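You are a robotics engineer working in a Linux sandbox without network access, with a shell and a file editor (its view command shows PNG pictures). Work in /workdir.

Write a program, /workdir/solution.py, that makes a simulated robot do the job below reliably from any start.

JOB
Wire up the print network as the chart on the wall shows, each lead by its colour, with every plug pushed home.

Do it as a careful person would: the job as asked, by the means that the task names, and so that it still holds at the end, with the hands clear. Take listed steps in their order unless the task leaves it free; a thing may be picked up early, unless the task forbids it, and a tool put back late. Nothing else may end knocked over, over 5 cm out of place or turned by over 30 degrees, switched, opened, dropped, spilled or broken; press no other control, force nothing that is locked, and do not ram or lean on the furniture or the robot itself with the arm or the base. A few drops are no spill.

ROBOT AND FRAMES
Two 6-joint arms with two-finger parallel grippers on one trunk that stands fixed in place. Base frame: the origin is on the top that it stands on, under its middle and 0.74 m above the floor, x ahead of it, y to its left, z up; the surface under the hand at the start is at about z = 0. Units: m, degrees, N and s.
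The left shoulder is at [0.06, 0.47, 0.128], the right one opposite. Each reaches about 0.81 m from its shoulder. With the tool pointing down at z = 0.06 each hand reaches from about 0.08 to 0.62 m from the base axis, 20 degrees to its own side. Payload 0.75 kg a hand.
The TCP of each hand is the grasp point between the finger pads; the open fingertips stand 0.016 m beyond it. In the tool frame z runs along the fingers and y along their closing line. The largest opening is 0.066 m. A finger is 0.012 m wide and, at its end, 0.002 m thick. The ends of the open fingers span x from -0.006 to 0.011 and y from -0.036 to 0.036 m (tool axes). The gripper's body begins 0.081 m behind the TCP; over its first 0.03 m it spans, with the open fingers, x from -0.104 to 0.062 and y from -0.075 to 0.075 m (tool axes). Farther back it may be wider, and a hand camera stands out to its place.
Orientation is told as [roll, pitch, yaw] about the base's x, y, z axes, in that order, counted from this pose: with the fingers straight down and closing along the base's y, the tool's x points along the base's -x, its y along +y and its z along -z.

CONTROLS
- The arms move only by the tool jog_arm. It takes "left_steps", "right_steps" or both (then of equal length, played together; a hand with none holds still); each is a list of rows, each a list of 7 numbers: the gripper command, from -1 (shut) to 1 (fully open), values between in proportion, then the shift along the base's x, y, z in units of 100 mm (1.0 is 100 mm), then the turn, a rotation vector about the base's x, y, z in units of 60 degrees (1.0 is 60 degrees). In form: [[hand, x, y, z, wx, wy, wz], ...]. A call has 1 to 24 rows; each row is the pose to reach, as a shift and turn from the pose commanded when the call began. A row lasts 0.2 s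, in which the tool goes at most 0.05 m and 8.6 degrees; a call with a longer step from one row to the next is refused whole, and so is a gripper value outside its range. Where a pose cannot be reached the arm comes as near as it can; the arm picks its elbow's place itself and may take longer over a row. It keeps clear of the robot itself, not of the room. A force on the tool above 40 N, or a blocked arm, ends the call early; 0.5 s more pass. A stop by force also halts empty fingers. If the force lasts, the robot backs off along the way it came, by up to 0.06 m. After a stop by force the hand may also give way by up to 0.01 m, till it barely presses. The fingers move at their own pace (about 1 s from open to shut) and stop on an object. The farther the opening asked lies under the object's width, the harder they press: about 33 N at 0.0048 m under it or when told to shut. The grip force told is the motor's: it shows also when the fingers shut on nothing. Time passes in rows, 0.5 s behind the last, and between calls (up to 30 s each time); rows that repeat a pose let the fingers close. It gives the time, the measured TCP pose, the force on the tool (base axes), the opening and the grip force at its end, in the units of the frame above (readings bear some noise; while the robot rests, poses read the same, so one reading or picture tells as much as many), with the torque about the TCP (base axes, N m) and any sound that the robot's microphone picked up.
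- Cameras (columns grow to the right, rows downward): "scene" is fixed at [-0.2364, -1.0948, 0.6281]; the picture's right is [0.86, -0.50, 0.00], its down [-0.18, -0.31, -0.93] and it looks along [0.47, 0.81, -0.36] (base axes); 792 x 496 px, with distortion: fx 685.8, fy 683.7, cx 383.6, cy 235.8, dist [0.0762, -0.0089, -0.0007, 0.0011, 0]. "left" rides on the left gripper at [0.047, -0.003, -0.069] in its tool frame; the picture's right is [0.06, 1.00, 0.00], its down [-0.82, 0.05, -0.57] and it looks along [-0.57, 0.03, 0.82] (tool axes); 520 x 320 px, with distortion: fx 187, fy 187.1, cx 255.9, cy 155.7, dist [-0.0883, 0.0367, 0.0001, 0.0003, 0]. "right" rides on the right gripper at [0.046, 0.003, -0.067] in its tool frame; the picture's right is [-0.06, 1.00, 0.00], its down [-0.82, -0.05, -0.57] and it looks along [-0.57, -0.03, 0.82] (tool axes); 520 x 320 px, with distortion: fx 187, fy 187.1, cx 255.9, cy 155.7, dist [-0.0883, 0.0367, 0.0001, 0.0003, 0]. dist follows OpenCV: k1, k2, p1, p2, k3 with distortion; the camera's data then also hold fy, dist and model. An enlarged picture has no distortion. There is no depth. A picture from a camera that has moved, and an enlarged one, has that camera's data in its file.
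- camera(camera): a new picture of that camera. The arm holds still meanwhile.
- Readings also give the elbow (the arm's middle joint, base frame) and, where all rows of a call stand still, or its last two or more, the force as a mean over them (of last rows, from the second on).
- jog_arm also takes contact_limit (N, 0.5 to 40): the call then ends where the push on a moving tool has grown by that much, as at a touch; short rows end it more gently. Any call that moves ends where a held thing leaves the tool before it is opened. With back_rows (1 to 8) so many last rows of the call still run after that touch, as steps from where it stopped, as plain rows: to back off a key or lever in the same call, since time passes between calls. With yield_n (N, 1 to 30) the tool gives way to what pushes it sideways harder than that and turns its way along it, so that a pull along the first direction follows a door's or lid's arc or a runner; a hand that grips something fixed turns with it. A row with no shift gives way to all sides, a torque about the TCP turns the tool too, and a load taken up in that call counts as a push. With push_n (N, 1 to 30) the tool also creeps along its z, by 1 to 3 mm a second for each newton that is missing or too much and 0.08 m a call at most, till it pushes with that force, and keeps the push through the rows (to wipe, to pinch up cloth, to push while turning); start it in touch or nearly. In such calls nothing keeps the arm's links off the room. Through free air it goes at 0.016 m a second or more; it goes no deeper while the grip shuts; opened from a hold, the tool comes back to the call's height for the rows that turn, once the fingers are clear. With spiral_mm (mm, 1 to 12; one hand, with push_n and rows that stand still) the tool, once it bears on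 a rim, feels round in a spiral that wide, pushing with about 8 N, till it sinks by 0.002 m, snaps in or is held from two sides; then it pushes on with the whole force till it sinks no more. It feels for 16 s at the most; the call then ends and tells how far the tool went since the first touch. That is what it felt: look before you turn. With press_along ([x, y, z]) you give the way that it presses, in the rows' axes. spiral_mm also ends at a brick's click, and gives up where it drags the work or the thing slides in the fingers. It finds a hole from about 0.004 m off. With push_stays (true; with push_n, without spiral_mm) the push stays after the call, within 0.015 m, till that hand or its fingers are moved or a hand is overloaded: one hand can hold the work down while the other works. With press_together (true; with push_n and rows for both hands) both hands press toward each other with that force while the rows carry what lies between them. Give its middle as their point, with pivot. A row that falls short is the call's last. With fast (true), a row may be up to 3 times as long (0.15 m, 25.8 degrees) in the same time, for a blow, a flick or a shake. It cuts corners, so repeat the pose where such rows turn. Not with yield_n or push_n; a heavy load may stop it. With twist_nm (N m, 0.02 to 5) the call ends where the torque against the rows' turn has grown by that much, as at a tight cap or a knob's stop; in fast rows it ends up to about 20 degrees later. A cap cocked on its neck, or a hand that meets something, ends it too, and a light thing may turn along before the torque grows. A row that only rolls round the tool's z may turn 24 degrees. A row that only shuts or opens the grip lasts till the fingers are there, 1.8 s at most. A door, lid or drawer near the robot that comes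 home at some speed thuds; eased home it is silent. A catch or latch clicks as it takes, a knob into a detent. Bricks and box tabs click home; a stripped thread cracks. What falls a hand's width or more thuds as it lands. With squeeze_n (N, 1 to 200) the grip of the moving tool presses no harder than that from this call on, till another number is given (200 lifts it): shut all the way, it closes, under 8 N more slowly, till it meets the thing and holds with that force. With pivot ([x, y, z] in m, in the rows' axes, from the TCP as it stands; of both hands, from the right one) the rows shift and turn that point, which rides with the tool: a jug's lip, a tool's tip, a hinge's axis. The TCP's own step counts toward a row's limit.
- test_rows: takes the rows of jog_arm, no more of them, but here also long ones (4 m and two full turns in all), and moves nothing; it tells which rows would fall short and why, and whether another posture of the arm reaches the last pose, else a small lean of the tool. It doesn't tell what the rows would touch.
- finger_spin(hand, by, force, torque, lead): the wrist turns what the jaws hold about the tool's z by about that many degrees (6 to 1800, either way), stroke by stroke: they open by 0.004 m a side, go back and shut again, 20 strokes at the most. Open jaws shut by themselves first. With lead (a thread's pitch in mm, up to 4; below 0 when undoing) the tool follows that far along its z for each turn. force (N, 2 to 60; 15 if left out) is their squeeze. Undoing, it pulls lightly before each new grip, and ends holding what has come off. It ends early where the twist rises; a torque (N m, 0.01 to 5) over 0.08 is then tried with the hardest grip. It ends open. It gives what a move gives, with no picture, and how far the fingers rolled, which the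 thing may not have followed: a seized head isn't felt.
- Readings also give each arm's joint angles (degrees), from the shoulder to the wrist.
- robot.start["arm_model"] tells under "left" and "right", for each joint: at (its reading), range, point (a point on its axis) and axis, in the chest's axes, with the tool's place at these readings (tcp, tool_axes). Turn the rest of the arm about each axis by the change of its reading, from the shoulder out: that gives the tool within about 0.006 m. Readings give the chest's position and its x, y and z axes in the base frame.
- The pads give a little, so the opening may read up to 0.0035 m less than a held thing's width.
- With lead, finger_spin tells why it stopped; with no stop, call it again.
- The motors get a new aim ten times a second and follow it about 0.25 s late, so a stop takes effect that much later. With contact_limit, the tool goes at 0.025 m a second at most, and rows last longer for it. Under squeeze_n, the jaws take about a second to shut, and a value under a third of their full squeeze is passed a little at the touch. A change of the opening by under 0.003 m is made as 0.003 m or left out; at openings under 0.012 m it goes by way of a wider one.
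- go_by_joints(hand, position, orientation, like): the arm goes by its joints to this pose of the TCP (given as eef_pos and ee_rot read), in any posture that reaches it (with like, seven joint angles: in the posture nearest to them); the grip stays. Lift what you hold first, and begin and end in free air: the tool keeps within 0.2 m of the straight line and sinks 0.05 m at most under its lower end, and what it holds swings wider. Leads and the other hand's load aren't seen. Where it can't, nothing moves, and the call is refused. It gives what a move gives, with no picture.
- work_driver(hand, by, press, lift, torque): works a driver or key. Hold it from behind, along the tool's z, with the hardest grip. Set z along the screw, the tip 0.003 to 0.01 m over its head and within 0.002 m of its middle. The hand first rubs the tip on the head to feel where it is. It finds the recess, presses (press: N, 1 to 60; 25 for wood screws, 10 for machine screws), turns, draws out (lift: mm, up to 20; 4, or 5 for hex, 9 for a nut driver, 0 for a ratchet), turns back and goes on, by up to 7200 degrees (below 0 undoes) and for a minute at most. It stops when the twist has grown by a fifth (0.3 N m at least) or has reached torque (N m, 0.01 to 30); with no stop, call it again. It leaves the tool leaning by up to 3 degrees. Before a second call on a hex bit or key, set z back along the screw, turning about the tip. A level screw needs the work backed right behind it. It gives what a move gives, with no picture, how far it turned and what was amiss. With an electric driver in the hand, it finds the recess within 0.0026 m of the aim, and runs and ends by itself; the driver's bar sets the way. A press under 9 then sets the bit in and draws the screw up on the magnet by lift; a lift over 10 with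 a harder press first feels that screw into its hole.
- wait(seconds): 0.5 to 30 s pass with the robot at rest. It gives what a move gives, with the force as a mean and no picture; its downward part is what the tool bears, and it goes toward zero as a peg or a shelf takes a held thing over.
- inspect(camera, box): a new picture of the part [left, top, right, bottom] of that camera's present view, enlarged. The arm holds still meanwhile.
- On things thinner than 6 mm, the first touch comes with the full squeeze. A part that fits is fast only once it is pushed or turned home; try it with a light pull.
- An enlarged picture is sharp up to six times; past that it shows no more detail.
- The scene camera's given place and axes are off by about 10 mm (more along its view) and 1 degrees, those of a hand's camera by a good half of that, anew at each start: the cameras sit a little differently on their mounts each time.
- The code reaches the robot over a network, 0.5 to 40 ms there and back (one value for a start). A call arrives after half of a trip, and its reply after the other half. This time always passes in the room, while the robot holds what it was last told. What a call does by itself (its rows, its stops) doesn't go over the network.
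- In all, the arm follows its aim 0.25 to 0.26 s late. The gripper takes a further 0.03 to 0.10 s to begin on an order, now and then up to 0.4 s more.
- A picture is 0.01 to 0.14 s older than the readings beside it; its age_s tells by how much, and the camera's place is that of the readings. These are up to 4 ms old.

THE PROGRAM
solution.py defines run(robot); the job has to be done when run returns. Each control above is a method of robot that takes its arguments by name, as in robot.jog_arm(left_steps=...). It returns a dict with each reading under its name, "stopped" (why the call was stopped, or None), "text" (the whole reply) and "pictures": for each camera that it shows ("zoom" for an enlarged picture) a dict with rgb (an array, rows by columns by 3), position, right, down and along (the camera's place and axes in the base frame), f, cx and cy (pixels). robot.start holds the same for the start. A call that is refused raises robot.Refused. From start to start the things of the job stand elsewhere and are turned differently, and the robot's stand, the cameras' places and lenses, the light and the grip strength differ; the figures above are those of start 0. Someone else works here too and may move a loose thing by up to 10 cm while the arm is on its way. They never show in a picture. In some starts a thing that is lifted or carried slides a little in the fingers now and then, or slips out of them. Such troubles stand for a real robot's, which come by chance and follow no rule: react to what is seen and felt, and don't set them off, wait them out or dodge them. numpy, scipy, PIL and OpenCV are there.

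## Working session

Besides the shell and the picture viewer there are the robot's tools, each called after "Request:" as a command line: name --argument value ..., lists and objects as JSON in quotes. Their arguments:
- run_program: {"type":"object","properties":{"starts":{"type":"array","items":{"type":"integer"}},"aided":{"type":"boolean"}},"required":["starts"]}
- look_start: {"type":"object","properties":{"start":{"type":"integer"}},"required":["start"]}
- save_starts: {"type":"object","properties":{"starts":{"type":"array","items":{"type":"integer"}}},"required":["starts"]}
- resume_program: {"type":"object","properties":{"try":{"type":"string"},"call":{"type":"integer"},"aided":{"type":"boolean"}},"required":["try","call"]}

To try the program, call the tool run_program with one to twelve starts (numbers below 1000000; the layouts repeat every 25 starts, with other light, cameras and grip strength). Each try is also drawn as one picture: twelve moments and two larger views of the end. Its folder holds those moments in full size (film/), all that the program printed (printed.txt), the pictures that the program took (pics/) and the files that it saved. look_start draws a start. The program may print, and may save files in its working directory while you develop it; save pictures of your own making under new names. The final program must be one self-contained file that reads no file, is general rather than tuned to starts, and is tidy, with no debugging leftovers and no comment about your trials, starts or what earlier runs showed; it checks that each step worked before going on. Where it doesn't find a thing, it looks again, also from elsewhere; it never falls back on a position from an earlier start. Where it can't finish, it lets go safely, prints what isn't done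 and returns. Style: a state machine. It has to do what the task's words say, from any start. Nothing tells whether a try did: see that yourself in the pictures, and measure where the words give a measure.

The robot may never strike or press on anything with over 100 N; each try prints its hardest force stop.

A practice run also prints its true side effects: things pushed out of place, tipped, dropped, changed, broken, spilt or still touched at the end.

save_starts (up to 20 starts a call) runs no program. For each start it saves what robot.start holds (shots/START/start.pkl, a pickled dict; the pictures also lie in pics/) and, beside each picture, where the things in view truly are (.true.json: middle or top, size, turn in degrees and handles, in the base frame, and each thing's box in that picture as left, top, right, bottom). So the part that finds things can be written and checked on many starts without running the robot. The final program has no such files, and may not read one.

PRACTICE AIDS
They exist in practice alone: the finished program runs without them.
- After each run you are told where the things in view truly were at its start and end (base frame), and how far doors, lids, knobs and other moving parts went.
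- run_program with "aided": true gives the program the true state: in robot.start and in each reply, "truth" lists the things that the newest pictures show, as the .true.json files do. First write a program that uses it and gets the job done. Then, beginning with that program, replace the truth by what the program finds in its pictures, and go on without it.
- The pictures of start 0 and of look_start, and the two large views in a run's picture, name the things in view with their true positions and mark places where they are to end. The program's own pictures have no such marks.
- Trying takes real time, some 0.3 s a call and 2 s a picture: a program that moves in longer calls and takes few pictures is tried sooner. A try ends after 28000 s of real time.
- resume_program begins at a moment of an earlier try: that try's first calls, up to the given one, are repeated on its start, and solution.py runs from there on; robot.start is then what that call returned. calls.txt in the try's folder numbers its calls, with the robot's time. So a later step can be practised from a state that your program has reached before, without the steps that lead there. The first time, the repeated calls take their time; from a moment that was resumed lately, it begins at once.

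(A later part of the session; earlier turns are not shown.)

```bash
cd /workdir && cat src/50_arm.py
```

```text
# ---------------------------------------------------------------------------------------------
# The arms
# ---------------------------------------------------------------------------------------------

JOINTS = [0, 1, 3, 4, 5, 6]                                     # the reading at index 2 never moves
STIFFNESS = np.array([70, 230, 260, 50, 90, 10.0])              # N m per radian
FULL_GAP = 66 * MM
MOST_GIVE = 56 * MM                                             # any farther off its aim, an arm is stopped
SIDE_LIMIT = 0.525                                              # in the row's frame; the side wall is just beyond


class Kinematics:
    def __init__(self, model, chest):
        self.zero = np.radians(model["at"])[JOINTS]
        self.limits = np.radians(model["range"])[JOINTS]
        self.points = np.array(model["point"])[JOINTS] + chest
        self.axes = unit(np.array(model["axis"], float)[JOINTS])
        self.cross = np.array([np.cross(np.eye(3), axis) for axis in self.axes])
        axes = Rotation.from_matrix(np.transpose(model["tool_axes"])).as_matrix()
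        self.rest = frame(axes, np.add(model["tcp"], chest))

    def chain(self, joints):
        """The tool's pose, its Jacobian, and the places of the joints."""
        angles = (joints - self.zero)[:, None, None]
        turns = np.eye(3) + np.sin(angles) * self.cross + (1 - np.cos(angles)) * self.cross @ self.cross
        pose, points, axes = np.eye(4), np.empty((6, 3)), np.empty((6, 3))
        for i, rotation in enumerate(turns):
            points[i], axes[i] = apply(pose, self.points[i]), pose[:3, :3] @ self.axes[i]
            pose = pose @ frame(rotation, self.points[i] - rotation @ self.points[i])
        pose = pose @ self.rest
        return pose, np.vstack([np.cross(axes, pose[:3, 3] - points).T, axes.T]), points

    def tool(self, joints):
        return self.chain(joints)[0]

    def upper_arm_corners(self, joints):
        """The two corners behind the elbow, which swing outward when the arm leans back."""
        across = turn(self.axes[0] * (joints[0] - self.zero[0])) @ self.axes[1]
        back = np.cross([0, 0, 1], across) * (0.025 - 0.3 * np.sin(joints[1]))
        return self.points[0] + back + np.outer([0.05, -0.05], across)

    def friction(self, joints):
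        """How far each joint trails its aim. The shoulder's share grows with the arm's reach."""
        places = self.chain(joints)[2]
        reach = np.linalg.norm(places[4, :2] - places[0, :2])
        return np.array([0.12, 1.65 * reach, 0.33, 0.1, 0.13, 0.09]) * DEG

    def solve(self, goal, joints):
        """The joints next to the given ones that bring the tool to the goal, or None."""
        for _ in range(40):
            pose, jacobian, _ = self.chain(joints)
            error = between(pose, goal)
            if np.abs(error).max() < 1e-6:
                return joints
            step = np.linalg.solve(jacobian.T @ jacobian + 1e-7 * np.eye(6), jacobian.T @ error)
            joints = joints + step * min(1, 0.3 / np.abs(step).max())
        return None


class Calibration:
    """A Kalman filter for where a hand truly is in the row's frame, given the motors' readings."""

    ROW, OFFSETS, BACKLASH, MOUNT, DRIFT = slice(0, 3), slice(3, 9), slice(9, 15), slice(15, 21), slice(21, 27)
    DRIFT_SPREAD = spread(0.7, 0.2)

    def __init__(self, kinematics, tool_in_camera):
        self.kinematics = kinematics
        self.tool_in_camera, self.camera_in_tool = tool_in_camera, inverse(tool_in_camera)
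        self.state = np.zeros(27)
        self.state[self.ROW] = 0.48, 0.06, 0
        self.covariance = block_diag(
            np.diag([0.06, 0.06, 2 * DEG]) ** 2, np.diag(np.array([0.5, 1, 1, 2.5, 2.5, 2.5]) * DEG) ** 2,
            np.diag(np.array([0.1, 0.05, 0.05, 0.2, 0.1, 0.15]) * DEG) ** 2, spread(0.7, 0.3),
            self.DRIFT_SPREAD)

    def row(self, state=None):
        x, y, yaw = (self.state if state is None else state)[self.ROW]
        return frame(turn([0, 0, yaw]), [x, y, 0])

    def true_joints(self, joints, lean, state):
        return joints + state[self.OFFSETS] - state[self.BACKLASH] * lean

    def camera(self, joints, lean, state=None):
        state = self.state if state is None else state
        tool = inverse(self.row(state)) @ self.kinematics.tool(self.true_joints(joints, lean, state))
        return moved(tool @ moved(self.camera_in_tool, state[self.MOUNT]), state[self.DRIFT])

    def joints_for(self, tool, joints, lean):
        """The readings at which the tool truly has this pose, or None if it can't."""
        state = self.state
        camera = moved(tool @ inverse(self.tool_in_camera), -state[self.DRIFT])
        goal = self.row() @ camera @ inverse(moved(self.camera_in_tool, state[self.MOUNT]))
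        start = self.true_joints(joints, lean, state)
        solved = self.kinematics.solve(goal, start)
        return None if solved is None else joints + solved - start

    def travelled(self, distance):
        kept = np.exp(-distance / 0.15)
        self.state[self.DRIFT] *= kept
        self.covariance[self.DRIFT] *= kept
        self.covariance[:, self.DRIFT] *= kept
        self.covariance[self.DRIFT, self.DRIFT] += self.DRIFT_SPREAD * (1 - kept ** 2)

    def predict(self, joints, lean):
        """The camera's pose, its covariance, and its Jacobian with regard to the state."""
        camera = self.camera(joints, lean)
        jacobian = np.column_stack([between(camera, self.camera(joints, lean, self.state + nudge))
                                    for nudge in 1e-5 * np.eye(len(self.state))]) / 1e-5
        return camera, jacobian @ self.covariance @ jacobian.T, jacobian

    def correct(self, joints, lean, seen, information, doubt):
        """Takes in the camera's pose as fitted to a picture, with the prediction as its prior."""
        information = np.linalg.solve(np.eye(6) + information @ doubt, information)
        for _ in range(3):
            camera, covariance, jacobian = self.predict(joints, lean)
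            shared = self.covariance @ jacobian.T
            self.state += shared @ np.linalg.solve(covariance, between(camera, seen))
        self.covariance -= shared @ np.linalg.solve(np.eye(6) + information @ covariance, information) @ shared.T
        self.covariance = (self.covariance + self.covariance.T) / 2


def hand_points(gap):
    """Points on the outside of a hand in tool axes; the first four are the fingertips."""
    half = gap / 2 / MM
    side = np.array([[7.4, half, 16], [-2.9, half, 16], [-11, half + 2, -7], [-20, half + 5, -35],
                     [-22, half + 42, -70], [18, half + 42, -55], [-25, 77, -85], [25, 77, -85], [-30, 50, -85],
                     [62, 30, -85], [-66, 21, -95], [-102, 21, -96], [-111, 21, -117]])
    return np.stack([side, side * [1, -1, 1]], axis=1).reshape(-1, 3) * MM


def finger_distance(tool, gap, points):
    """About how far the nearest of the points is from the wedge that the two fingers span."""
    x, y, z = apply(inverse(tool), points).T
    back = np.maximum(16 * MM - z, 0)
    beyond = [z - 16 * MM, np.abs(y) - gap / 2 - 0.62 * back, -3 * MM - back / 3 - x, x - 7.5 * MM - back / 6]
    return np.max(beyond, axis=0).min()


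def device_distance(points):
    """How far each point (row frame) is from the nearest device."""
    middles = np.array([-device.middle for device in DEVICES]) * MM
    sizes = np.array([[device.width / 2, device.top] for device in DEVICES]) * MM
    beyond = np.stack(np.broadcast_arrays(-points[:, :1], np.abs(points[:, 1:2] - middles) - sizes[:, 0],
                                          points[:, 2:] - sizes[:, 1]), axis=-1)
    return (np.linalg.norm(np.maximum(beyond, 0), axis=-1) + np.minimum(beyond.max(axis=-1), 0)).min(axis=1)


class Setback(Exception):
    """A step did not work out."""


class Unreachable(Setback):
    """The arm has no safe way to a pose."""


class Arm:
    """Moves one hand to poses in the row's frame, making up for the friction in its joints."""

    def __init__(self, robot, hand):
        self.robot, self.hand = robot, hand
        self.side = 1 if hand == "left" else -1
        self.heard = set()
        self.kinematics = Kinematics(robot.start["arm_model"][hand], robot.start["chest position"])
        self.take_in(robot.start)
        self.aim = self.joints
        self.opening = FULL_GAP
        whole = Picture(robot.start["pictures"][hand])
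        self.lens = whole.f, whole.centre, whole.size
        self.stated_mount = inverse(whole.read_pose) @ self.read_pose
        self.calibration = Calibration(self.kinematics, self.stated_mount)
        self.home_joints = self.joints

    def take_in(self, reply):
        self.reply = reply
        self.listen(reply)
        self.read_pose = frame(tool_axes(self.reading("ee_rot")), self.reading("eef_pos"))
        coarse = np.radians(self.reading("joint angles"))[JOINTS]
        fine = self.kinematics.solve(self.read_pose, coarse)
        self.joints = coarse if fine is None or np.abs(fine - coarse).max() > DEG else fine
        self.friction = self.kinematics.friction(self.joints)

    def listen(self, reply):
        """Notes the snap of a plug that goes home and the pop of one that comes out."""
        lines = [line for line in reply.get("text", "").splitlines() if line.startswith("heard")]
        self.heard |= {sound for sound in ("snap", "pop") for line in lines if sound in line}

    def reading(self, name):
        return np.array(self.reply[f"{self.hand}_{name}"])

    @property
    def gap(self):
        return float(self.reading("finger_gap"))

    @property
    def lean(self):
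        """For each joint, from -1 to 1: the side on which friction holds it off its aim."""
        return np.clip((self.aim - self.joints) / self.friction, -1, 1)

    @property
    def camera(self):
        return self.calibration.camera(self.joints, self.lean)

    @property
    def tool(self):
        return self.camera @ self.calibration.tool_in_camera

    @property
    def shoulder(self):
        return apply(inverse(self.calibration.row()), self.kinematics.points[0])

    def ease(self, tool, joints, opening):
        """1 for a posture well clear of the joints' limits and of the room, below 0 for a bad one."""
        limits = self.kinematics.limits
        points = apply(tool, hand_points(opening))
        upper_arm = apply(inverse(self.calibration.row()), self.kinematics.upper_arm_corners(joints))
        return min(1, (joints[2] - 14 * DEG) / (25 * DEG), (joints[4] - 7 * DEG) / (15 * DEG),
                   np.min(np.minimum(joints - limits[:, 0], limits[:, 1] - joints)) / (8 * DEG) - 0.2,
                   (SIDE_LIMIT - max(points[:, 1].max(), upper_arm[:, 1].max())) / 0.015,
                   device_distance(points[6:]).min() / 0.012 - 0.3, points[6:, 2].min() / 0.012 - 0.5)

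    def posture(self, tool):
        return self.calibration.joints_for(tool, self.home_joints, np.zeros(6))

    def ease_at(self, tool, opening=None):
        joints = self.posture(tool)
        return -9 if joints is None else self.ease(tool, joints, self.opening if opening is None else opening)

    def reaches(self, *poses):
        return all(self.ease_at(pose) > 0.2 for pose in poses)

    def first_reachable(self, *poses):
        return next((pose for pose in poses if self.ease_at(pose) > 0.1), poses[-1])

    def viewpoint(self, target, distance, below, tilts, yaws=(0, 20, -20, 40, -40)):
        """A pose from which the target shows `below` degrees under the picture's middle, or None."""
        in_tool = apply(inverse(self.calibration.tool_in_camera),
                        distance * np.array([0, -np.sin(below * DEG), np.cos(below * DEG)]))
        for yaw in yaws:
            for tilt in tilts:
                axes = tilted(tilt, -yaw * self.side)
                pose = frame(axes, target - axes @ in_tool)
                if self.ease_at(pose, FULL_GAP) > 0.5:
                    return pose
        return None

    def plan(self, goals, stride=0.03):
        """The joints' aims, row by row, for straight moves through the goals."""
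        pose, joints, lean, aims = self.tool, self.joints, self.lean, []
        least = min(-0.1, self.ease(pose, joints, self.opening) - 0.3)
        for goal in goals:
            step = between(pose, goal)
            count = int(max(np.linalg.norm(step[:3]) / stride, np.linalg.norm(step[3:]) / (5 * DEG))) + 1
            for k in range(1, count + 1):
                tool = moved(pose, step * k / count)
                ahead = self.calibration.joints_for(tool, joints, lean)
                if ahead is None or self.ease(tool, ahead, self.opening) < least:
                    raise Unreachable("no straight way")
                joints, lean = ahead, np.clip(lean + (ahead - joints) / (0.03 * DEG), -1, 1)
                aims.append(joints + lean * self.kinematics.friction(joints))
            pose = goal
        return aims

    def plan_by_joints(self, postures):
        """The joints' aims for a move through the postures that keeps clear of table and devices."""
        path, aims = [self.joints], []
        for posture in postures:
            way = posture - path[-1]
            for joints in np.linspace(path[-1], posture, int(np.abs(way).max() / (4 * DEG)) + 2)[1:]:
                path.append(joints)
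                aims.append(joints + np.sign(way) * self.kinematics.friction(joints))
        tools = [self.calibration.camera(joints, 0) @ self.calibration.tool_in_camera for joints in path]
        room = np.array([[self.ease(tool, joints, self.opening) / 30, tool[2, 3], device_distance(tool[None, :3, 3])[0]]
                         for tool, joints in zip(tools, path)])
        if (room.min(axis=0) < np.min([room[0], room[-1], [0, 0.1, 0.07]], axis=0) - 0.01).any():
            raise Unreachable("no clear way")
        return aims

    def play(self, aims, touching=False, **options):
        """Takes the joints' aims through the given ones. Only a move in touch may be stopped early."""
        rows = []
        for before, after in zip([self.aim, *aims], aims):
            step = between(self.kinematics.tool(before), self.kinematics.tool(after))
            count = int(max(np.linalg.norm(step[:3]) / 0.045, np.linalg.norm(step[3:]) / (8 * DEG))) + 1
            rows += list(np.linspace(before, after, count + 1)[1:])
        for first in range(0, len(rows), 24):
            origin, read_before = self.kinematics.tool(self.aim), self.read_pose
            part, lean = rows[first:first + 24], self.lean
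            for step in np.diff([self.aim, *part], axis=0):
                lean = np.clip(lean + step / self.friction, -1, 1)
            steps = [[2 * self.opening / FULL_GAP - 1,
                      *(between(origin, self.kinematics.tool(aim)) / ([0.1] * 3 + [60 * DEG] * 3)).tolist()]
                     for aim in part]
            self.take_in(self.robot.jog_arm(**{f"{self.hand}_steps": steps}, **options))
            step = between(read_before, self.read_pose)
            self.calibration.travelled(np.linalg.norm(step[:3]) + 0.2 * np.linalg.norm(step[3:]) + MM)
            stopped = self.reply["stopped"]
            self.aim = self.joints if stopped else part[-1]
            if stopped and touching:
                return stopped
            if stopped:
                raise Setback(stopped)
            if not touching:
                self.aim = self.joints + lean * self.friction
        return None

    def move(self, *goals, stride=0.03, rest=0):
        aims = self.plan(goals, stride)
        self.play(aims + aims[-1:] * rest)

    def travel(self, goal, opening=None):
        """Goes to a pose in free air: straight if it can, else by the joints."""
        self.opening = self.opening if opening is None else opening
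        end = self.posture(goal)
        if end is None or self.ease(goal, end, self.opening) < -0.1:
            raise Unreachable("out of reach")
        for planner, way in ((self.plan, [goal]), (self.plan_by_joints, [end]),
                             (self.plan_by_joints, [self.home_joints, end])):
            with suppress(Unreachable):
                aims = planner(way)
                return self.play(aims + aims[-1:])
        raise Unreachable("no way there")

    def grip(self, opening):
        self.opening = opening
        self.play([self.aim])

    def relax(self):
        """Takes the load off a tool that is in touch."""
        self.play([self.joints], touching=True)

    def jacobian_at(self, point):
        """The Jacobian, in the row's axes, of the tool's pose about a point given in the tool's frame."""
        jacobian = np.kron(np.eye(2), self.calibration.row()[:3, :3].T) @ self.kinematics.chain(self.joints)[1]
        jacobian[:3] += np.cross(jacobian[3:].T, self.tool[:3, :3] @ point).T
        return jacobian

    def edge_forward(self, goal, tip):
        """One small step toward the goal that lines up a tip (tool frame) across the row's x.

        Shoulder and elbow keep their direction, since turning back costs them millimetres.
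        """
        jacobian = self.jacobian_at(tip)
        error = np.r_[apply(goal, tip) - apply(self.tool, tip), between(self.tool, goal)[3:]]
        weights = 1 / np.array([1.2 * MM, 0.2 * MM, 0.2 * MM, 0.7 * DEG, 0.7 * DEG, 0.7 * DEG])
        forward = np.linalg.lstsq(jacobian, np.eye(6)[0])[0] * [0, 1, 1, 0, 0, 0]
        bounds = np.where(forward > 0, 0, -np.inf), np.where(forward < 0, 0, np.inf)
        step = lsq_linear(jacobian * weights[:, None], error * weights, bounds).x
        lean = np.clip(self.lean + step / (0.03 * DEG), -1, 1)
        self.play([self.joints + step + lean * self.friction])

    def feel_for_hole(self, radius):
        """Presses lightly along the row's x and feels round. Returns whether the tool sank in."""
        stopped = self.play([self.aim] * 2, touching=True, push_n=6, spiral_mm=radius,
                            press_along=self.calibration.row()[:3, 0].tolist())
        if not stopped:     # a stop at a touch is what sets the commanded pose back on the tool
            forward = np.linalg.lstsq(self.jacobian_at(np.zeros(3)), np.eye(6)[0])[0]
            self.play([self.aim + forward * way for way in np.arange(4, 17, 4) * MM], touching=True, contact_limit=1)
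        return "sank" in (stopped or "")

    def press(self, goal, tip, force):
        """Aims the tool so that, held at the goal, its tip presses along the row's x with this force.

        Returns whether the force on the tool stopped the arm.
        """
        joints = self.calibration.joints_for(goal, self.joints, self.lean)
        if joints is None:
            raise Unreachable("out of reach")
        jacobian = self.jacobian_at(tip)[:3]
        give = jacobian[0] * force / STIFFNESS
        give *= min(1, MOST_GIVE / np.linalg.norm(jacobian @ give))
        return bool(self.play(list(np.linspace(self.aim, joints + give, 4)[1:]), touching=True))

    def picture(self, target, width):
        """An enlarged picture, so many of the camera's pixels wide, around a point in the row's frame."""
        f, centre, size = self.lens
        point = apply(inverse(self.camera), target)
        half = size * width / size[0] / 2
        middle = np.clip(centre + f * point[:2] / point[2], half, size - half)
        reply = self.robot.inspect(camera=self.hand, box=np.r_[middle - half, middle + half].round(1).tolist())
        self.listen(reply)
        return Picture(reply["pictures"]["zoom"])

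    def look(self, target, width, ignored=(), watched=()):
        """Takes a picture, corrects the calibration by the fronts in it, and returns it as a view.

        `ignored` and `watched` are convex things that hide the fronts; the view keeps the watched ones.
        """
        picture, calibration = self.picture(target, width), self.calibration
        prior, covariance, _ = calibration.predict(self.joints, self.lean)
        hidden = finger_mask(picture, self.gap, calibration.tool_in_camera)
        cover(hidden, picture, inverse(prior), ignored)
        covered = cover(hidden.copy(), picture, inverse(prior), watched)
        seen, information, matched = FRONTS.locate(picture, prior, covariance, covered)
        surprise = between(prior, seen) @ np.linalg.solve(covariance, between(prior, seen))
        located = len(matched) > 50 and surprise < 60
        if located:
            first = covariance[0, 0] > 0.02 ** 2
            calibration.correct(self.joints, self.lean, seen, information, spread(3, 1) if first else spread(0.15, 0.08))
        return View(picture, self.camera, hidden, len(matched) * located)
```

```bash
cd /workdir && cat src/40_plugs.py
```

```text
# ---------------------------------------------------------------------------------------------
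# Plugs. A plug's frame: the middle of its body, x toward its nose, z up when it is upright.
# ---------------------------------------------------------------------------------------------

HUES = {"red": (-2, 9, 6.5, 0.45), "orange": (25, 8, 6, 0.45), "yellow": (53.5, 14.5, 6.5, 0.45),
        "green": (124, 24, 18, 0.32), "blue": (216, 20, 15, 0.42)}      # hue, spread, fringe, saturation
COLOURS = (*HUES, "black", "grey")
BODY = 32 * MM
CORD_LENGTH = 0.36


def rounded_box(size, radius, middle=(0, 0, 0)):
    angles = np.linspace(0, np.pi / 2, 4)
    corner = np.array([[np.cos(a) * np.cos(b), np.sin(a) * np.cos(b), np.sin(b)]
                       for a in angles for b in angles[:-1]] + [[0, 0, 1]])
    signs = grid([-1, 1], [-1, 1], [-1, 1])[:, None]
    return ((signs * (np.divide(size, 2) - radius + radius * corner)).reshape(-1, 3) + middle) * MM


def turned_part(*profile):
    return np.vstack([np.c_[np.full(24, x), circle(0, 0, 2 * radius, 24)] for x, radius in profile]) * MM


@dataclass(frozen=True)
class Shape:
    width: float
    height: float
    nose_length: float
    body: np.ndarray
    nose: np.ndarray

    @property
    def tip(self):
        return np.array([BODY / 2 + self.nose_length, 0, 0])

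    def looks(self, colour):
        """The sets of parts that may show in a lead's colour. In the shade, the metal nose is dark too."""
        return [(self.body, BOOT), (self.body, BOOT, self.nose)][:1 + (colour in ("black", "shaded grey"))]

    def hulls(self, pose):
        """Two convex solids that enclose a plug at this pose, with a little to spare."""
        return [apply(pose, np.vstack([self.body, end]) * [1.05, 1.2, 1.2]) for end in (self.nose, BOOT)]


BOOT = turned_part((-16, 4.5), (-31, 2.85))
CORD = turned_part((-29.5, 3.6), (-45, 3.6))
SPINE = grid(np.arange(-28, 14, 4), [0], [0]) * MM
SHAPES = {
    "lan": Shape(14.6 * MM, 14 * MM, 14 * MM, rounded_box((32, 14.6, 14), 1.7),
                 rounded_box((14, 11.7, 8), 0.1, (23, 0, 0))),
    "usb": Shape(16 * MM, 12 * MM, 8 * MM, rounded_box((32, 16, 12), 1.7),
                 rounded_box((8, 12, 4.5), 0.1, (20, 0, 0))),
    "dc": Shape(14 * MM, 14 * MM, 9.5 * MM, turned_part((16, 6.1), (15.7, 6.7), (15.1, 7), (-13.1, 7), (-16, 5)),
                turned_part((16, 2.75), (25.5, 2.75))),
}


@dataclass(eq=False)
class Plug:
    """A plug as it was last seen, and how clearly."""
    pose: np.ndarray
    score: float


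def separation(plug, other):
    """The least distance between the axes of two plugs."""
    return np.linalg.norm(apply(plug, SPINE)[:, None] - apply(other, SPINE), axis=2).min()


def cord_course(plug, other):
    """About where the cord runs between two plugs of one lead, as points on the table."""
    share = np.linspace(0, 1, 50)[:, None]

    def course(depth):
        a, b, d, c = (apply(pose, [-31 * MM - back, 0, 0])[:2] for pose in (plug, other) for back in (0, depth))
        return a * (1 - share) ** 3 + 3 * share * (1 - share) * (b * (1 - share) + c * share) + d * share ** 3

    return min(map(course, np.arange(0.03, 0.3, 0.015)),
               key=lambda points: abs(np.linalg.norm(np.diff(points, axis=0), axis=1).sum() - CORD_LENGTH))


def cord_height(pose):
    """How high a cord may hang at this place, on its way down from a socket."""
    return 0.012 + 0.033 * ramp(pose[0, 3], -0.15, -0.08)


def trailed(plug, grip, pull):
    """About where a plug comes to lie when its cord is taken at a point and pulled along the table."""
    place, length = plug[:2, 3], np.linalg.norm(plug[:2, 3] - grip[:2])
    for hand in np.linspace(grip, grip + pull, 6)[:, :2]:
        way = unit(place - hand)
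        place = hand + way * length
    return frame(turn([0, 0, np.arctan2(way[1], way[0])]), [*place, 0])


def distance_to_grip(points, plug):
    """How near the points on the table come to the stretch over which the fingers take a plug."""
    return np.linalg.norm(points[:, None] - apply(plug, SPINE[1:-2])[:, :2], axis=2).min()


def silhouette(picture, pose, parts, covers, spacing):
    """Points (camera frame) on the outline of convex parts, and their outward normals in the picture.

    Points that fall inside another part or inside one of the covers are left out.
    """
    hulls = []
    for part in (*parts, *covers):
        points = apply(pose, part)
        pixels = picture.project(points)
        ring = cv2.convexHull(pixels.astype(np.float32), returnPoints=False)[:, 0]
        ring = np.r_[ring, ring[0]]
        edges = np.diff(pixels[ring], axis=0)
        hulls.append((points[ring], pixels[ring[:-1]], edges, unit(edges[:, ::-1] * [1, -1])))
    step = spacing * picture.f / max(pose[2, 3], 0.02)
    all_points, all_normals = [], []
    for index, (corners, _, edges, normals) in enumerate(hulls[:len(parts)]):
        run = np.r_[0, np.cumsum(np.linalg.norm(edges, axis=1))]
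        places = np.arange(0, run[-1], max(step, run[-1] / 300))
        points = np.column_stack([np.interp(places, run, axis) for axis in corners.T])
        pixels, free = picture.project(points), np.ones(len(points), bool)
        for _, starts, _, outward in hulls[:index] + hulls[index + 1:]:
            free &= np.max(pixels @ outward.T - np.sum(starts * outward, axis=1), axis=1) > 0.3 * step
        all_points.append(points[free])
        all_normals.append(normals[np.searchsorted(run, places[free], "right") - 1])
    return np.vstack(all_points), np.vstack(all_normals)


class View:
    """A picture, the pose in the row's frame from which it was taken, and its colours."""

    def __init__(self, picture, camera, hidden, landmarks=0):
        self.picture, self.camera, self.to_camera = picture, camera, inverse(camera)
        self.hidden, self.landmarks = hidden, landmarks
        pixels = np.dstack(np.meshgrid(*map(np.arange, picture.size)))
        rays = np.dstack([(pixels - picture.centre) / picture.f, np.ones_like(picture.grey)]) @ camera[:3, :3].T
        ground = camera[:3, 3] + rays * camera[2, 3] / np.maximum(-rays[..., 2:], 1e-3)
        self.table = (ground[..., 0] < 0) & (np.abs(ground[..., 1] + 0.04) < 0.54) & (hidden < 0.5)
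        self.relative = blurred(picture.rgb, 0.8) / self.table_colour()
        self.tone = blurred(np.sqrt(picture.rgb), 0.9)
        self.maps = {}

    def table_colour(self):
        """The colour that the bare table has, or would have, at each pixel."""
        small = cv2.resize(self.picture.rgb, None, fx=0.2, fy=0.2, interpolation=cv2.INTER_AREA)
        size, level = small.shape[1::-1], small.mean(axis=2)
        bare = cv2.resize(np.float32(self.table), size, interpolation=cv2.INTER_AREA) > 0.9
        bare &= np.ptp(small, axis=2) < 0.35 * level
        if bare.sum() < 20:
            return np.full(3, np.percentile(level, 95), np.float32)
        bare &= level > 0.6 * np.percentile(level[bare], 80)
        sigma = np.clip(0.004 * self.picture.f / self.camera[2, 3], 4, 14)
        tint, level = small / (level[..., None] + 1), level[..., None]

        def local(values, where, alike):
            mean = usual = np.median(values[where], axis=0)
            for _ in range(3):
                weight = np.float32(where & alike(values / mean))
                mean = (blurred(values * weight[..., None], sigma).reshape(values.shape) + 0.01 * usual) \
                    / (blurred(weight, sigma)[..., None] + 0.01)
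            return mean

        unclipped = bare & (small.max(axis=2) < 249)
        colour = local(level, bare, lambda ratio: ratio[..., 0] > 0.93) \
            * local(tint, unclipped if unclipped.sum() > 20 else bare, lambda ratio: np.ptp(ratio, axis=2) < 0.045)
        return cv2.resize(colour, tuple(self.picture.size))

    def likeness(self, colour):
        """From 0 to 1 at each pixel: how much it looks like a lead of this colour."""
        if colour not in self.maps:
            red, green, blue = np.moveaxis(self.relative, 2, 0)
            level = self.relative.mean(axis=2)
            saturation = np.ptp(self.relative, axis=2) / (self.relative.max(axis=2) + 0.1)
            if colour in HUES:
                hue, width, fringe, full = HUES[colour]
                off = (np.arctan2(1.732 * (green - blue), 2 * red - green - blue) / DEG - hue + 180) % 360 - 180
                likeness = ramp(saturation, 0.12, full) * ramp(np.abs(off), width + fringe, width)
            elif colour == "black":
                likeness = ramp(level, 0.6, 0.4) * ramp(saturation, 0.3, 0.18)
            elif colour == "shaded grey":       # between the fingers its tint fades, but no other lead is near
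                likeness = np.maximum(self.likeness("grey"),
                                      self.table * ramp(level, 0.75, 0.55) * ramp(saturation, 0.24, 0.16))
            else:
                tint = blurred((blue - (red + green) / 2) / (level + 0.1), 0.8)
                likeness = ramp(tint, 0.012, 0.048) * ramp(level, 0.3, 0.42) * ramp(level, 1.02, 0.95) \
                    * ramp(saturation, 0.24, 0.16)
            self.maps[colour] = np.float32(likeness)
        return self.maps[colour]

    def others(self, colour):
        """From 0 to 1 at each pixel: how much it looks like a coloured lead that is not this one."""
        if ("not", colour) not in self.maps:
            brightest = np.max([self.likeness(other) for other in HUES if other != colour], axis=0)
            self.maps["not", colour] = ramp(brightest - self.likeness(colour), 0.3, 0.7)
        return self.maps["not", colour]

    def surely(self, colour):
        """As likeness, but only over the table, and without a lead's shadow or the glow of a blue one."""
        if ("surely", colour) not in self.maps:
            likeness = self.likeness(colour) * self.table
            if colour == "black":
                likeness *= ramp(self.relative.mean(axis=2), 0.4, 0.3)
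            elif colour == "grey":
                likeness = ramp(likeness, 0.45, 0.8) * ramp(blurred(self.likeness("blue"), 5), 0.05, 0.01)
            self.maps["surely", colour] = likeness
        return self.maps["surely", colour]

    def foreign(self, colour):
        """From 0 to 1 at each pixel over the table: how surely it shows another lead."""
        if ("foreign", colour) not in self.maps:
            dull = [self.surely(other) for other in ("black", "grey") if colour in HUES]
            self.maps["foreign", colour] = np.max([self.others(colour) * self.table, *dull], axis=0)
        return self.maps["foreign", colour]

    def shows(self, points):
        """Which of the points (row frame) are in the picture and not behind the fingers."""
        points = apply(self.to_camera, points)
        pixels = self.picture.project(points)
        return self.picture.contains(pixels) & (points[:, 2] > 0) & (sample(self.hidden, pixels[None])[0] < 0.5)

    def value(self, image, points):
        """The mean of an image over points in the row's frame."""
        return sample(image, self.picture.project(apply(self.to_camera, points))[None]).mean()

    def intrusion(self, colour, tool, opening, height):
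        """Near 1 if another lead passes between or under the fingers, up to this height on them."""
        across = np.arange(-opening / 2 - 4 * MM, opening / 2 + 4.1 * MM, MM)
        points = grid(np.arange(-7, 12, 3) * MM, across, 16 * MM - np.linspace(0, height, 4))
        width = self.value(self.foreign(colour), apply(tool, points)) * len(across) * MM
        return width / (width + MM)

    def clutter(self, colour, tool, opening, height):
        """As intrusion, but it also counts the lead itself where a finger would land on it."""
        across = np.outer([-1, 1], [opening / 2 / MM, opening / 2 / MM + 3]).ravel()
        own = self.value(self.surely(colour), apply(tool, grid([-5, 2, 9], across, [10, 16]) * MM))
        return self.intrusion(colour, tool, opening, height) + 3 * own

    def caught_side(self, colour, kind, pose):
        """1 or -1 if a cord lies along the left or the right of a held plug's top, else 0."""
        alien = self.others(colour) if colour == "grey" else 1 - self.likeness(colour)
        places = np.linspace(-1, 1, 7) * (SHAPES[kind].width / 2 / MM - 1)
        top = SHAPES[kind].height / 2 / MM - 0.5
        heights = np.sqrt(top ** 2 - places ** 2) if kind == "dc" else np.full(len(places), top)
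        covered = np.array([self.value(alien, apply(pose, grid(np.arange(-13, 9), [y], [z]) * MM))
                            for y, z in zip(places, heights)])
        return np.sign(covered @ places) if covered.max() > 0.4 else 0

    def shows_plug(self, pose):
        return self.shows(apply(pose, grid([-36, -16, 0, 10], [-4, 4], [0]) * MM)).all()

    def match(self, colour, kind, pose, shifts=np.zeros((1, 3))):
        """How well a plug at this pose, moved by each of the shifts, matches the colours: up to 1."""
        return np.max([self.match_parts(colour, parts, self.to_camera @ pose, shifts @ self.camera[:3, :3])
                       for parts in SHAPES[kind].looks(colour)], axis=0)

    def match_parts(self, colour, parts, pose, shifts):
        points, normals = silhouette(self.picture, pose, parts, (CORD,), 3 * MM)
        pixels = self.picture.project(points[None] + shifts[:, None])
        across = normals * max(1.8, 1.6 * MM * self.picture.f / max(pose[2, 3], 0.02))
        likeness, others = self.likeness(colour), self.others(colour)
        known = self.picture.contains(pixels) * (1 - sample(self.hidden, pixels + across)) \
            * (1 - 0.7 * sample(others, pixels - across))
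        contrast = (sample(likeness, pixels - across) - sample(likeness, pixels + across)) * known
        spine = self.picture.project(apply(pose, SPINE)[None] + shifts[:, None])
        filled = (sample(likeness, spine) + 0.7 * sample(others, spine)).mean(axis=1)
        return contrast.sum(axis=1) / np.maximum(known.sum(axis=1), 0.6 * len(points)) * (0.4 + 0.6 * filled)

    def best_match(self, colour, kind, poses, shifts):
        scores = np.array([self.match(colour, kind, pose, shifts) for pose in poses])
        row, column = np.unravel_index(np.argmax(scores), scores.shape)
        return shifted(poses[row], shifts[column]), scores[row, column]

    def refine(self, colour, kind, pose, prior, covariance):
        """Fits a plug's outline to the edges. The covariance is in the axes of the prior pose."""
        pose, prior = self.to_camera @ pose, self.to_camera @ prior
        fits = [self.refine_parts(colour, parts, pose, prior, in_axes(covariance, prior[:3, :3]))
                for parts in SHAPES[kind].looks(colour)]
        return self.camera @ max(fits, key=lambda fit: fit[1])[0]

    def refine_parts(self, colour, parts, pose, prior, covariance):
        picture = self.picture
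        per_mm = picture.f * MM / max(pose[2, 3], 0.02)
        for reach in (1.8, 1.2, 0.8, 0.5):
            points, normals = silhouette(picture, pose, parts, (CORD,), MM * max(1, 1.5 / per_mm))
            pixels, window = picture.project(points), reach * per_mm + 1
            steps = np.arange(-int(window) - 2, int(window) + 3)
            lines = pixels[:, None] + steps[:, None] * normals[:, None]
            edge = np.linalg.norm(np.gradient(sample(self.tone, lines), axis=1), axis=2)
            aside = normals[:, None] * max(2, 0.7 * per_mm)
            inside, outside = (sample(self.likeness(colour), lines + side * aside) for side in (-1, 1))
            response = np.minimum(edge, 1.5) * (0.25 + np.maximum(inside - outside, 0)) + 0.05 * edge
            if colour in HUES:      # the metal nose mirrors a little of a front's colour
                response *= ramp(inside, 0.4, 0.9)
            offsets, strength = best_offsets(response, window)
            noise = max(0.7, 0.25 * per_mm)
            weights = ramp(strength, 0.04, 0.25) * picture.contains(pixels) / noise ** 2
            pose, _, fit = edge_step(picture, pose, points, normals, offsets, weights, prior, covariance,
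                                     max(window, 1.5 * noise))
        strain = between(prior, pose) @ np.linalg.solve(covariance, between(prior, pose))
        return pose, np.mean(fit * weights) * noise ** 2 - strain / 200

    def trailing_cord(self, colour, pose):
        """From 0 to 1: how much it looks as if a cord left the back of a plug at this pose."""
        bends, lengths = np.meshgrid(np.arange(-48, 49, 6) * DEG, np.arange(3, 31, 3), indexing="ij")
        points = np.dstack([-31 - lengths * np.cos(bends), lengths * np.sin(bends), -lengths / 8]) * MM
        pixels = self.picture.project(apply(self.to_camera @ pose, points))
        along = sample(self.likeness(colour), pixels) + 0.5 * sample(self.others(colour), pixels)
        along = np.where(self.picture.contains(pixels), along, 0.5)
        return min(1, 1.3 * along.mean(axis=1).max())

    def follow_cord(self, colour, pose, steps):
        """Points on the cord, 6 mm apart from a plug's boot on: for each a pose, and how well it shows."""
        likeness = self.likeness(colour) * self.table
        passable = np.maximum(likeness, 0.5 * np.maximum(self.others(colour), self.hidden))
        bends = np.arange(-24, 25, 6) * DEG
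        paths, scores = np.array([[[*apply(pose, [-31 * MM, 0, 0]), heading(pose)]]]), np.zeros(1)

        def across(image, ends):
            aside = np.c_[-np.sin(ends[:, 3]), np.cos(ends[:, 3]), 0 * ends[:, 3]] * 2 * MM
            points = apply(self.to_camera, [ends[:, :3] + side * aside for side in (-1, 0, 1)])
            return sample(image, self.picture.project(points)).mean(axis=0)

        for _ in range(steps):
            paths, bend = np.repeat(paths, len(bends), axis=0), np.tile(bends, len(paths))
            x, y, z, yaw = paths[:, -1].T + np.outer([0, 0, 0, 1], bend)
            ends = np.c_[x - 6 * MM * np.cos(yaw), y - 6 * MM * np.sin(yaw), np.maximum(z - 3 * MM, 3 * MM), yaw]
            scores = np.repeat(scores, len(bends)) + across(passable, ends) - 3 * bend ** 2
            best = np.argsort(-scores)[:300]
            paths, scores = np.concatenate([paths, ends[:, None]], axis=1)[best], scores[best]
        return [(frame(turn([0, 0, end[3]]), end[:3]), shown)
                for end, shown in zip(paths[0], across(likeness, paths[0]))][1:]

    def plug_score(self, colour, kind, pose):
        return self.match(colour, kind, pose)[0] * (0.65 + 0.35 * self.trailing_cord(colour, pose))

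    def loose_plugs(self, colour, kind, least=0.35):
        """The plugs of a colour that lie on the table, the clearest first."""
        shape, cell = SHAPES[kind], 2 * MM
        origin = np.array([0, 0.52, shape.height / 2])
        flat, seen = self.picture.on_plane(self.likeness(colour) * self.table, self.to_camera, origin,
                                           [0, -cell, 0], [-cell, 0, 0], (560, 200))
        thick, found = blurred(flat * seen, 2.2), []
        for _ in range(8):
            _, peak, _, (column, row) = cv2.minMaxLoc(thick)
            if peak < 0.42:
                break
            cv2.circle(thick, (column, row), 9, 0, -1)
            place = origin - np.array([row, column, 0]) * cell
            if any(np.linalg.norm(place - plug.pose[:3, 3]) < 0.02 and plug.score > 0.7 for plug in found):
                continue
            shifts = grid(*[np.arange(-12, 13, 2)] * 2, [0]) * MM
            guesses = [self.best_match(colour, kind, [frame(turn([0, 0, yaw]), place)], shifts)
                       for yaw in np.arange(-180, 180, 15) * DEG]
            pose, score = max(guesses, key=lambda guess: guess[1] * (2 + self.trailing_cord(colour, guess[0])
                                                                     + 0.15 * guess[0][0, 0]))
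            if score < 0.7 * least:
                continue
            poses = [moved(pose, np.array([0, 0, 0, 0, 0, yaw])) for yaw in np.arange(-9, 10, 3) * DEG]
            pose, _ = self.best_match(colour, kind, poses, grid(*[np.arange(-2, 3)] * 2, [0]) * MM)
            pose = self.refine(colour, kind, pose, pose, spread(np.array([3, 3, 0.6]), np.array([1.5, 2, 6])))
            score = self.plug_score(colour, kind, pose)
            if score > least and pose[0, 3] < -6 * MM and self.shows_plug(pose):
                found.append(Plug(pose, score))
        distinct = []
        for plug in sorted(found, key=lambda plug: -plug.score):
            if all(separation(plug.pose, other.pose) > 9 * MM for other in distinct):
                distinct.append(plug)
        return distinct
```

```bash
cd /workdir && cat shim.py x1.py lg.sh; cat src/35_fingers.py
```

```text
# ---- development shim: logging and checkpoints
import pickle,traceback,os,sys,json,copy
np.set_printoptions(precision=1,suppress=True,linewidth=200)
_CFG=json.load(open('/workdir/cfg.json'))
_U=np.r_[[1e3]*3,[1/DEG]*3]; _LOG=[]; _S=dict(calls=0,state='',job=None); _F=None
def _p(*a): print(*a,file=_F,flush=True)
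def _e(T): return np.r_[T[:3,3]*1e3,Rotation.from_matrix(T[:3,:3]).as_euler('xyz',degrees=True)]
class _Robot:
    def __init__(s,r): s.r=r; s.start=r.start; s.Refused=r.Refused
    def __getattr__(s,n):
        f=getattr(s.r,n)
        def g(**k):
            _S['calls']+=1; r=f(**k); _S['t']=r.get('t',_S.get('t')); return r
        return g
def _wrap(cls,name,after):
    f=getattr(cls,name)
    def g(s,*a,**k):
        r=f(s,*a,**k); after(s,r,*a,**k); return r
    setattr(cls,name,g)
def _look(a,V,*x,**k):
    P=V.picture; t=_S['job'].task
    _LOG.append(dict(rgb=np.uint8(P.rgb),f=P.f,cx=P.centre[0],cy=P.centre[1],right=[1,0,0],down=[0,1,0],along=[0,0,1],position=[0,0,0],tag=_S['state'],hand=a.hand,cam=a.camera,tool=a.tool,gap=a.gap,tic=a.calibration.tool_in_camera,row=a.calibration.row(),fits=[],seated=[SOCKETS.index(s) for s in _S['job'].seated],
        task=t and dict(colour=t.colour,kind=t.kind,held=t.held,plug=t.plug.pose,socket=t.socket and SOCKETS.index(t.socket)),truth=a.reply.get('truth')))
    _p('    pic',len(_LOG)-1,'marks',V.landmarks,_S.pop('loc',''))
_wrap(Arm,'look',_look)
def _loc(s,r,P,prior,S,h):
    d=between(prior,r[0]); _S['loc']='%d %s chi %.0f'%(len(r[2]),d*_U,d@np.linalg.solve(S,d))
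_wrap(Fronts,'locate',_loc)
def _ref(V,r,colour,kind,*a,**k):
    if _LOG: _LOG[-1]['fits'].append((colour,kind,r))
_wrap(View,'refine',_ref)
_MOVES=[]
_play0=Arm.play
def _play1(a,aims,*x,**k):
    q0,a0=a.joints,a.aim
    try: r=_play0(a,aims,*x,**k)
    except Setback: _play(a,'x',aims); raise
    _MOVES.append(dict(hand=a.hand,state=_S['state'],q0=q0,a0=a0,aims=np.array(aims),q=a.joints,stopped=r,k=k,fr=a.friction,F=a.reading('force'),call=_S['calls'])); return r
Arm.play=_play1
def _play(a,r,aims,touching=False,**k):
    t=_S['job'].task; h=a.hand
    ex=[l.replace('the commanded pose is now the measured one','').replace('tool went since the first touch','went') for l in a.reply['text'].split('\n') if l and not l.startswith(('left_','right_','chest','t:','left joints','right joints','stops so far'))]
    if _S['state']=='grasp' and not r: _p('    #%d err'%_S['calls'],between(_S['job'].grasp_pose(),a.tool)[:3]*1e3,'F',a.reading('force'),'gap %.1f'%(a.gap*1e3),' '.join(ex)[:200]); return
    if _S['state'] in ('align','enter','push','withdraw') or r or ex or _S['state'] in _CFG.get('trace',()):
        pos='tip %s'%_e(a.tool@t.held@frame(origin=(BODY/2+t.shape.nose_length,0,0))).__sub__(np.r_[t.socket.pose[:3,3]*1e3,0,0,0]) if t and t.held is not None and t.socket else 'tool %s'%(a.tool[:3,3]*1e3)
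        _p('    #%d'%_S['calls'],pos,'F',a.reading('force'),'gap %.1f'%(a.gap*1e3),' '.join(ex)[:230])
_wrap(Arm,'play',_play)
_wrap(Job,'find_held',lambda j,r,*a,**k:_p('    held',_e(frame(tilted(j.task.tilt))@r[0]),'%.2f was %.2f'%r[1:],_e(frame(tilted(j.task.tilt))@j.task.held)[[0,2,4]],'gap %.1f'%(j.task.arm.gap*1e3),j.task.arm.reading('grasp_force')))
_wrap(Job,'find_in_socket',lambda j,r,v,s:_p('    INSOCKET',s.name,'yaw %.0f out %.1f score %.2f'%(heading(r.pose)/DEG,-apply(r.pose,[BODY/2,0,0])[0]*1e3,r.score)))
def _fc(v,r,*a,**k): _LOG[-1]['cord']=r; _p('    cord',' '.join('%.0f'%(9*x[1]) for x in r))
_wrap(View,'follow_cord',_fc)
def _cg(j,r,v): _LOG[-1]['grip']=r[1]; _LOG[-1]['pull']=r[2]; _p('    cordgrasp',r[0].hand,_e(r[1]@frame(tilted(0).T)),'pull',r[2]*1e3)
_wrap(Job,'plan_drag',_cg)
def _ld(j,r,v): _LOG[-1]['land']=r[:2]; _S['land']=' RUNUP %.0f/%.0f/%.2f'%(between(j.grasp_pose(),r[0])[:3]@j.task.backward*1e3,r[1]*1e3,r[2]); _S['land']='' if _S['land'].startswith(' RUNUP 0/26/0.0') else _S['land']
_wrap(Job,'landing',_ld)
_wrap(Job,'shut_at',lambda j,r,g:_p('    descended',between(g,j.task.arm.tool)[:3]*1e3,'gap %.1f'%(j.task.arm.gap*1e3)) if _S['state']=='take_cord' else 0)
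_wrap(Job,'handy_spot',lambda j,r,*a:_p('    spot',_e(r)[[0,1,5]]))
_wrap(Job,'after_setback',lambda j,r,s,t:_p('  !! SETBACK',s.__name__,j.task and j.task.socket.name,type(t).__name__,str(t)[:150],'->',r and r.__name__))
_ff=fit_fingers
def fit_fingers(*a): r=_ff(*a); _p('    fingers %.2f'%r[1]); return r
_tc=terminal_colours
def terminal_colours(*a): r=_tc(*a); _p('    chart',' '.join(r)); return r
def _name(s): return getattr(s,'__name__',None)
def _dump(job,state):
    for a in (job.left,job.right): a.robot,a._r=None,a.reply; a.reply={k:v for k,v in a.reply.items() if k!='pictures'}
    tr,job.troubles=job.troubles,None
    try: b=_pk(job)
    finally:
        job.troubles=tr
        for a in (job.left,job.right): a.robot=_S['robot']; a.reply=a.__dict__.pop('_r')
    open('ck/%d.pkl'%_S['calls'],'wb').write(pickle.dumps((b,state)))
def _pk(job):
    import io
    class Pk(pickle.Pickler):
        def persistent_id(s,o):
            if isinstance(o,Socket): return ('S',SOCKETS.index(o))
            if isinstance(o,type) and o.__name__ in globals() and globals()[o.__name__] is o and o.__module__==Job.__module__: return ('C',o.__name__)
        def reducer_override(s,o):
            if type(o).__module__==Job.__module__ and not isinstance(o,type) and hasattr(o,'__dict__') and not callable(o):
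                return object.__new__,(type(o),),{k:v for k,v in o.__dict__.items() if k!='_r'}
            return NotImplemented
    f=io.BytesIO(); Pk(f).dump(job); return f.getvalue()
def _unpk(b):
    import io
    class Un(pickle.Unpickler):
        def persistent_load(s,i): return SOCKETS[i[1]] if i[0]=='S' else globals()[i[1]]
    return Un(io.BytesIO(b)).load()
class _Done(BaseException): pass
def _step(job,state):
    n=_name(state); _S['state']=n; t=job.task
    if n=='choose' and len(job.seated)>=_CFG.get('limit',99) or n==_CFG.get('until') or _S['calls']>_CFG.get('calls',1200): raise _Done
    if n in('approach','take_cord'): _p('==',t.colour,t.socket and t.socket.name,t.arm.hand,t.tilt,'INDIRECT-CORD' if n=='take_cord' else '' if t.direct else 'INDIRECT',_e(t.plug.pose),'%.2f'%t.plug.score)
    if n=='choose': _p('  loose',' '.join('%s(%s)'%(c[:3],';'.join('%.0f,%.0f,%.0f,%.1f'%(*_e(p.pose)[[0,1,5]],p.score) for p in v)) for c,v in job.loose.items() if v))
    _p('  %s #%d t=%s'%(n,_S['calls'],_S.get('t')),_S.pop('land',''))
    if n=='approach' and _CFG.get('dragall') and not job.setbacks[t.socket]: t.by_cord=True; return job.take_cord
    _dump(job,n); return state()
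if hasattr(Job,'step'): Job.step=lambda j,s:_step(j,s)
def run(robot):
    global _F
    _F=open('log.txt','w'); os.makedirs('ck',exist_ok=True); R=_S['robot']=_Robot(robot)
    try:
        if not robot.start['t']: job=_S['job']=Job(R); state=job.choose
        else:
            d,c=_CFG['resume']; b,n=pickle.load(open(f'/workdir/runs/{d}/ck/{c}.pkl','rb')); job=_S['job']=_unpk(b); _S['calls']=c
            for k,v in Job(_Robot(type('R',(),dict(start=pickle.load(open('/workdir/shots/0/start.pkl','rb')),Refused=None))())).__dict__.items(): job.__dict__.setdefault(k,v)
            for a in (job.left,job.right): a.robot=R
            job.troubles=Setback,robot.Refused
            state=getattr(job,_CFG.get('state',n))
        for s in SOCKETS: job.rolls[s]+=_CFG.get('rolls',0)
        if 'exec' in _CFG: exec(open('/workdir/'+_CFG['exec']).read(),dict(globals(),job=job))
        else: job.run(state)
    except _Done: pass
    except Exception: traceback.print_exc(file=_F)
    _p('END',_S.get('t'),_S['calls'],'seated',len(job.seated),'checked',len(job.checked)); pickle.dump((_LOG,{}),open('pics.pkl','wb')); pickle.dump(_MOVES,open('moves.pkl','wb'))
_c=Job.cost
Job.cost=lambda j,p,s:_c(j,p,s)-10*(j.wiring[s]=='green')
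for s in SOCKETS: job.searches[s]+=2
job.run(job.choose)
#!/bin/bash
# lg.sh run from to : the log between two calls
awk -v a=$2 -v b=$3 '/^  [a-z_]+ #/{n=substr($2,2)+0} n>=a&&n<=b' runs/$1/log.txt | grep -v '^  loose' | sed -E 's/ +/ /g; s/stopped in row [0-9]+ \((left|right) hand\)://; s/pic ([0-9]+) marks ([0-9]+).*/pic \1 m\2/' | cut -c1-${4:-170}


# ---------------------------------------------------------------------------------------------
# The fingertips, which show where a hand's camera truly sits
# ---------------------------------------------------------------------------------------------

# Corners of a fingertip's outline in tool axes (mm); y counts outward from the pad.
FINGER_OUTLINE = np.array([[9.3, 7.7, 3.2], [7.4, 0, 16.15], [-2.9, 0, 15.85], [-10.6, 2.05, -6.75]])


def finger_edges(gap):
    points, directions = [], []
    for side in (1, -1):
        corners = (FINGER_OUTLINE * MM + [0, gap / 2, 0]) * [1, side, 1]
        for a, b in zip(corners, corners[1:]):
            points.append(a + (b - a) * np.linspace(0.12, 0.88, 14)[:, None])
            directions.append(np.tile(unit(b - a) * side, (14, 1)))
    return np.vstack(points), np.vstack(directions)


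def fit_fingers(picture, gap, stated):
    """The tool's pose in the camera's frame, and the share of the fingers' outline that matched."""
    points, directions = finger_edges(gap)

    def outline(pose):
        pixels = picture.project(apply(pose, points))
        tangents = unit(picture.project(apply(pose, points + directions * MM)) - pixels)
        return pixels, tangents[:, ::-1] * [-1, 1]

    tone = np.sqrt(picture.grey)
    shifts = grid(*[np.arange(-21, 22, 1.5) * MM] * 3)
    pixels = picture.project(apply(stated, points)[None] + shifts[:, None])
    normals, coarse = outline(stated)[1], blurred(tone, 2.5)
    contrast = sample(coarse, pixels + 4 * normals) - sample(coarse, pixels - 4 * normals)
    pose = shifted(stated, shifts[np.argmax(np.clip(contrast, -3, 3).sum(axis=1))])
    fine = blurred(tone, 0.8)
    for reach in (10, 6, 4, 3, 3):
        pixels, normals = outline(pose)
        steps = np.arange(-reach - 1, reach + 2)
        response = np.gradient(sample(fine, pixels[:, None] + steps[:, None] * normals[:, None]), axis=1)
        offsets, strength = best_offsets(response, reach)
        weights = (strength > 0.3) * picture.contains(pixels) / 0.5 ** 2
        pose, _, fit = edge_step(picture, pose, apply(pose, points), normals, offsets, weights,
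                                 stated, spread(8, 0.4), reach / 2)
    return pose, np.mean(fit > 0.5)


def finger_mask(picture, gap, tool_in_camera):
    """1 where the fingers cover the picture."""
    roots = [[-23.6, 5.5, -45], [-23.6, 45, -45], [17.5, 42, -50], [16, 6, -45]]
    corners = np.vstack([FINGER_OUTLINE, roots]) * MM + [0, gap / 2, 0]
    return cover(np.zeros_like(picture.grey), picture, tool_in_camera, (corners, corners * [1, -1, 1]))
```

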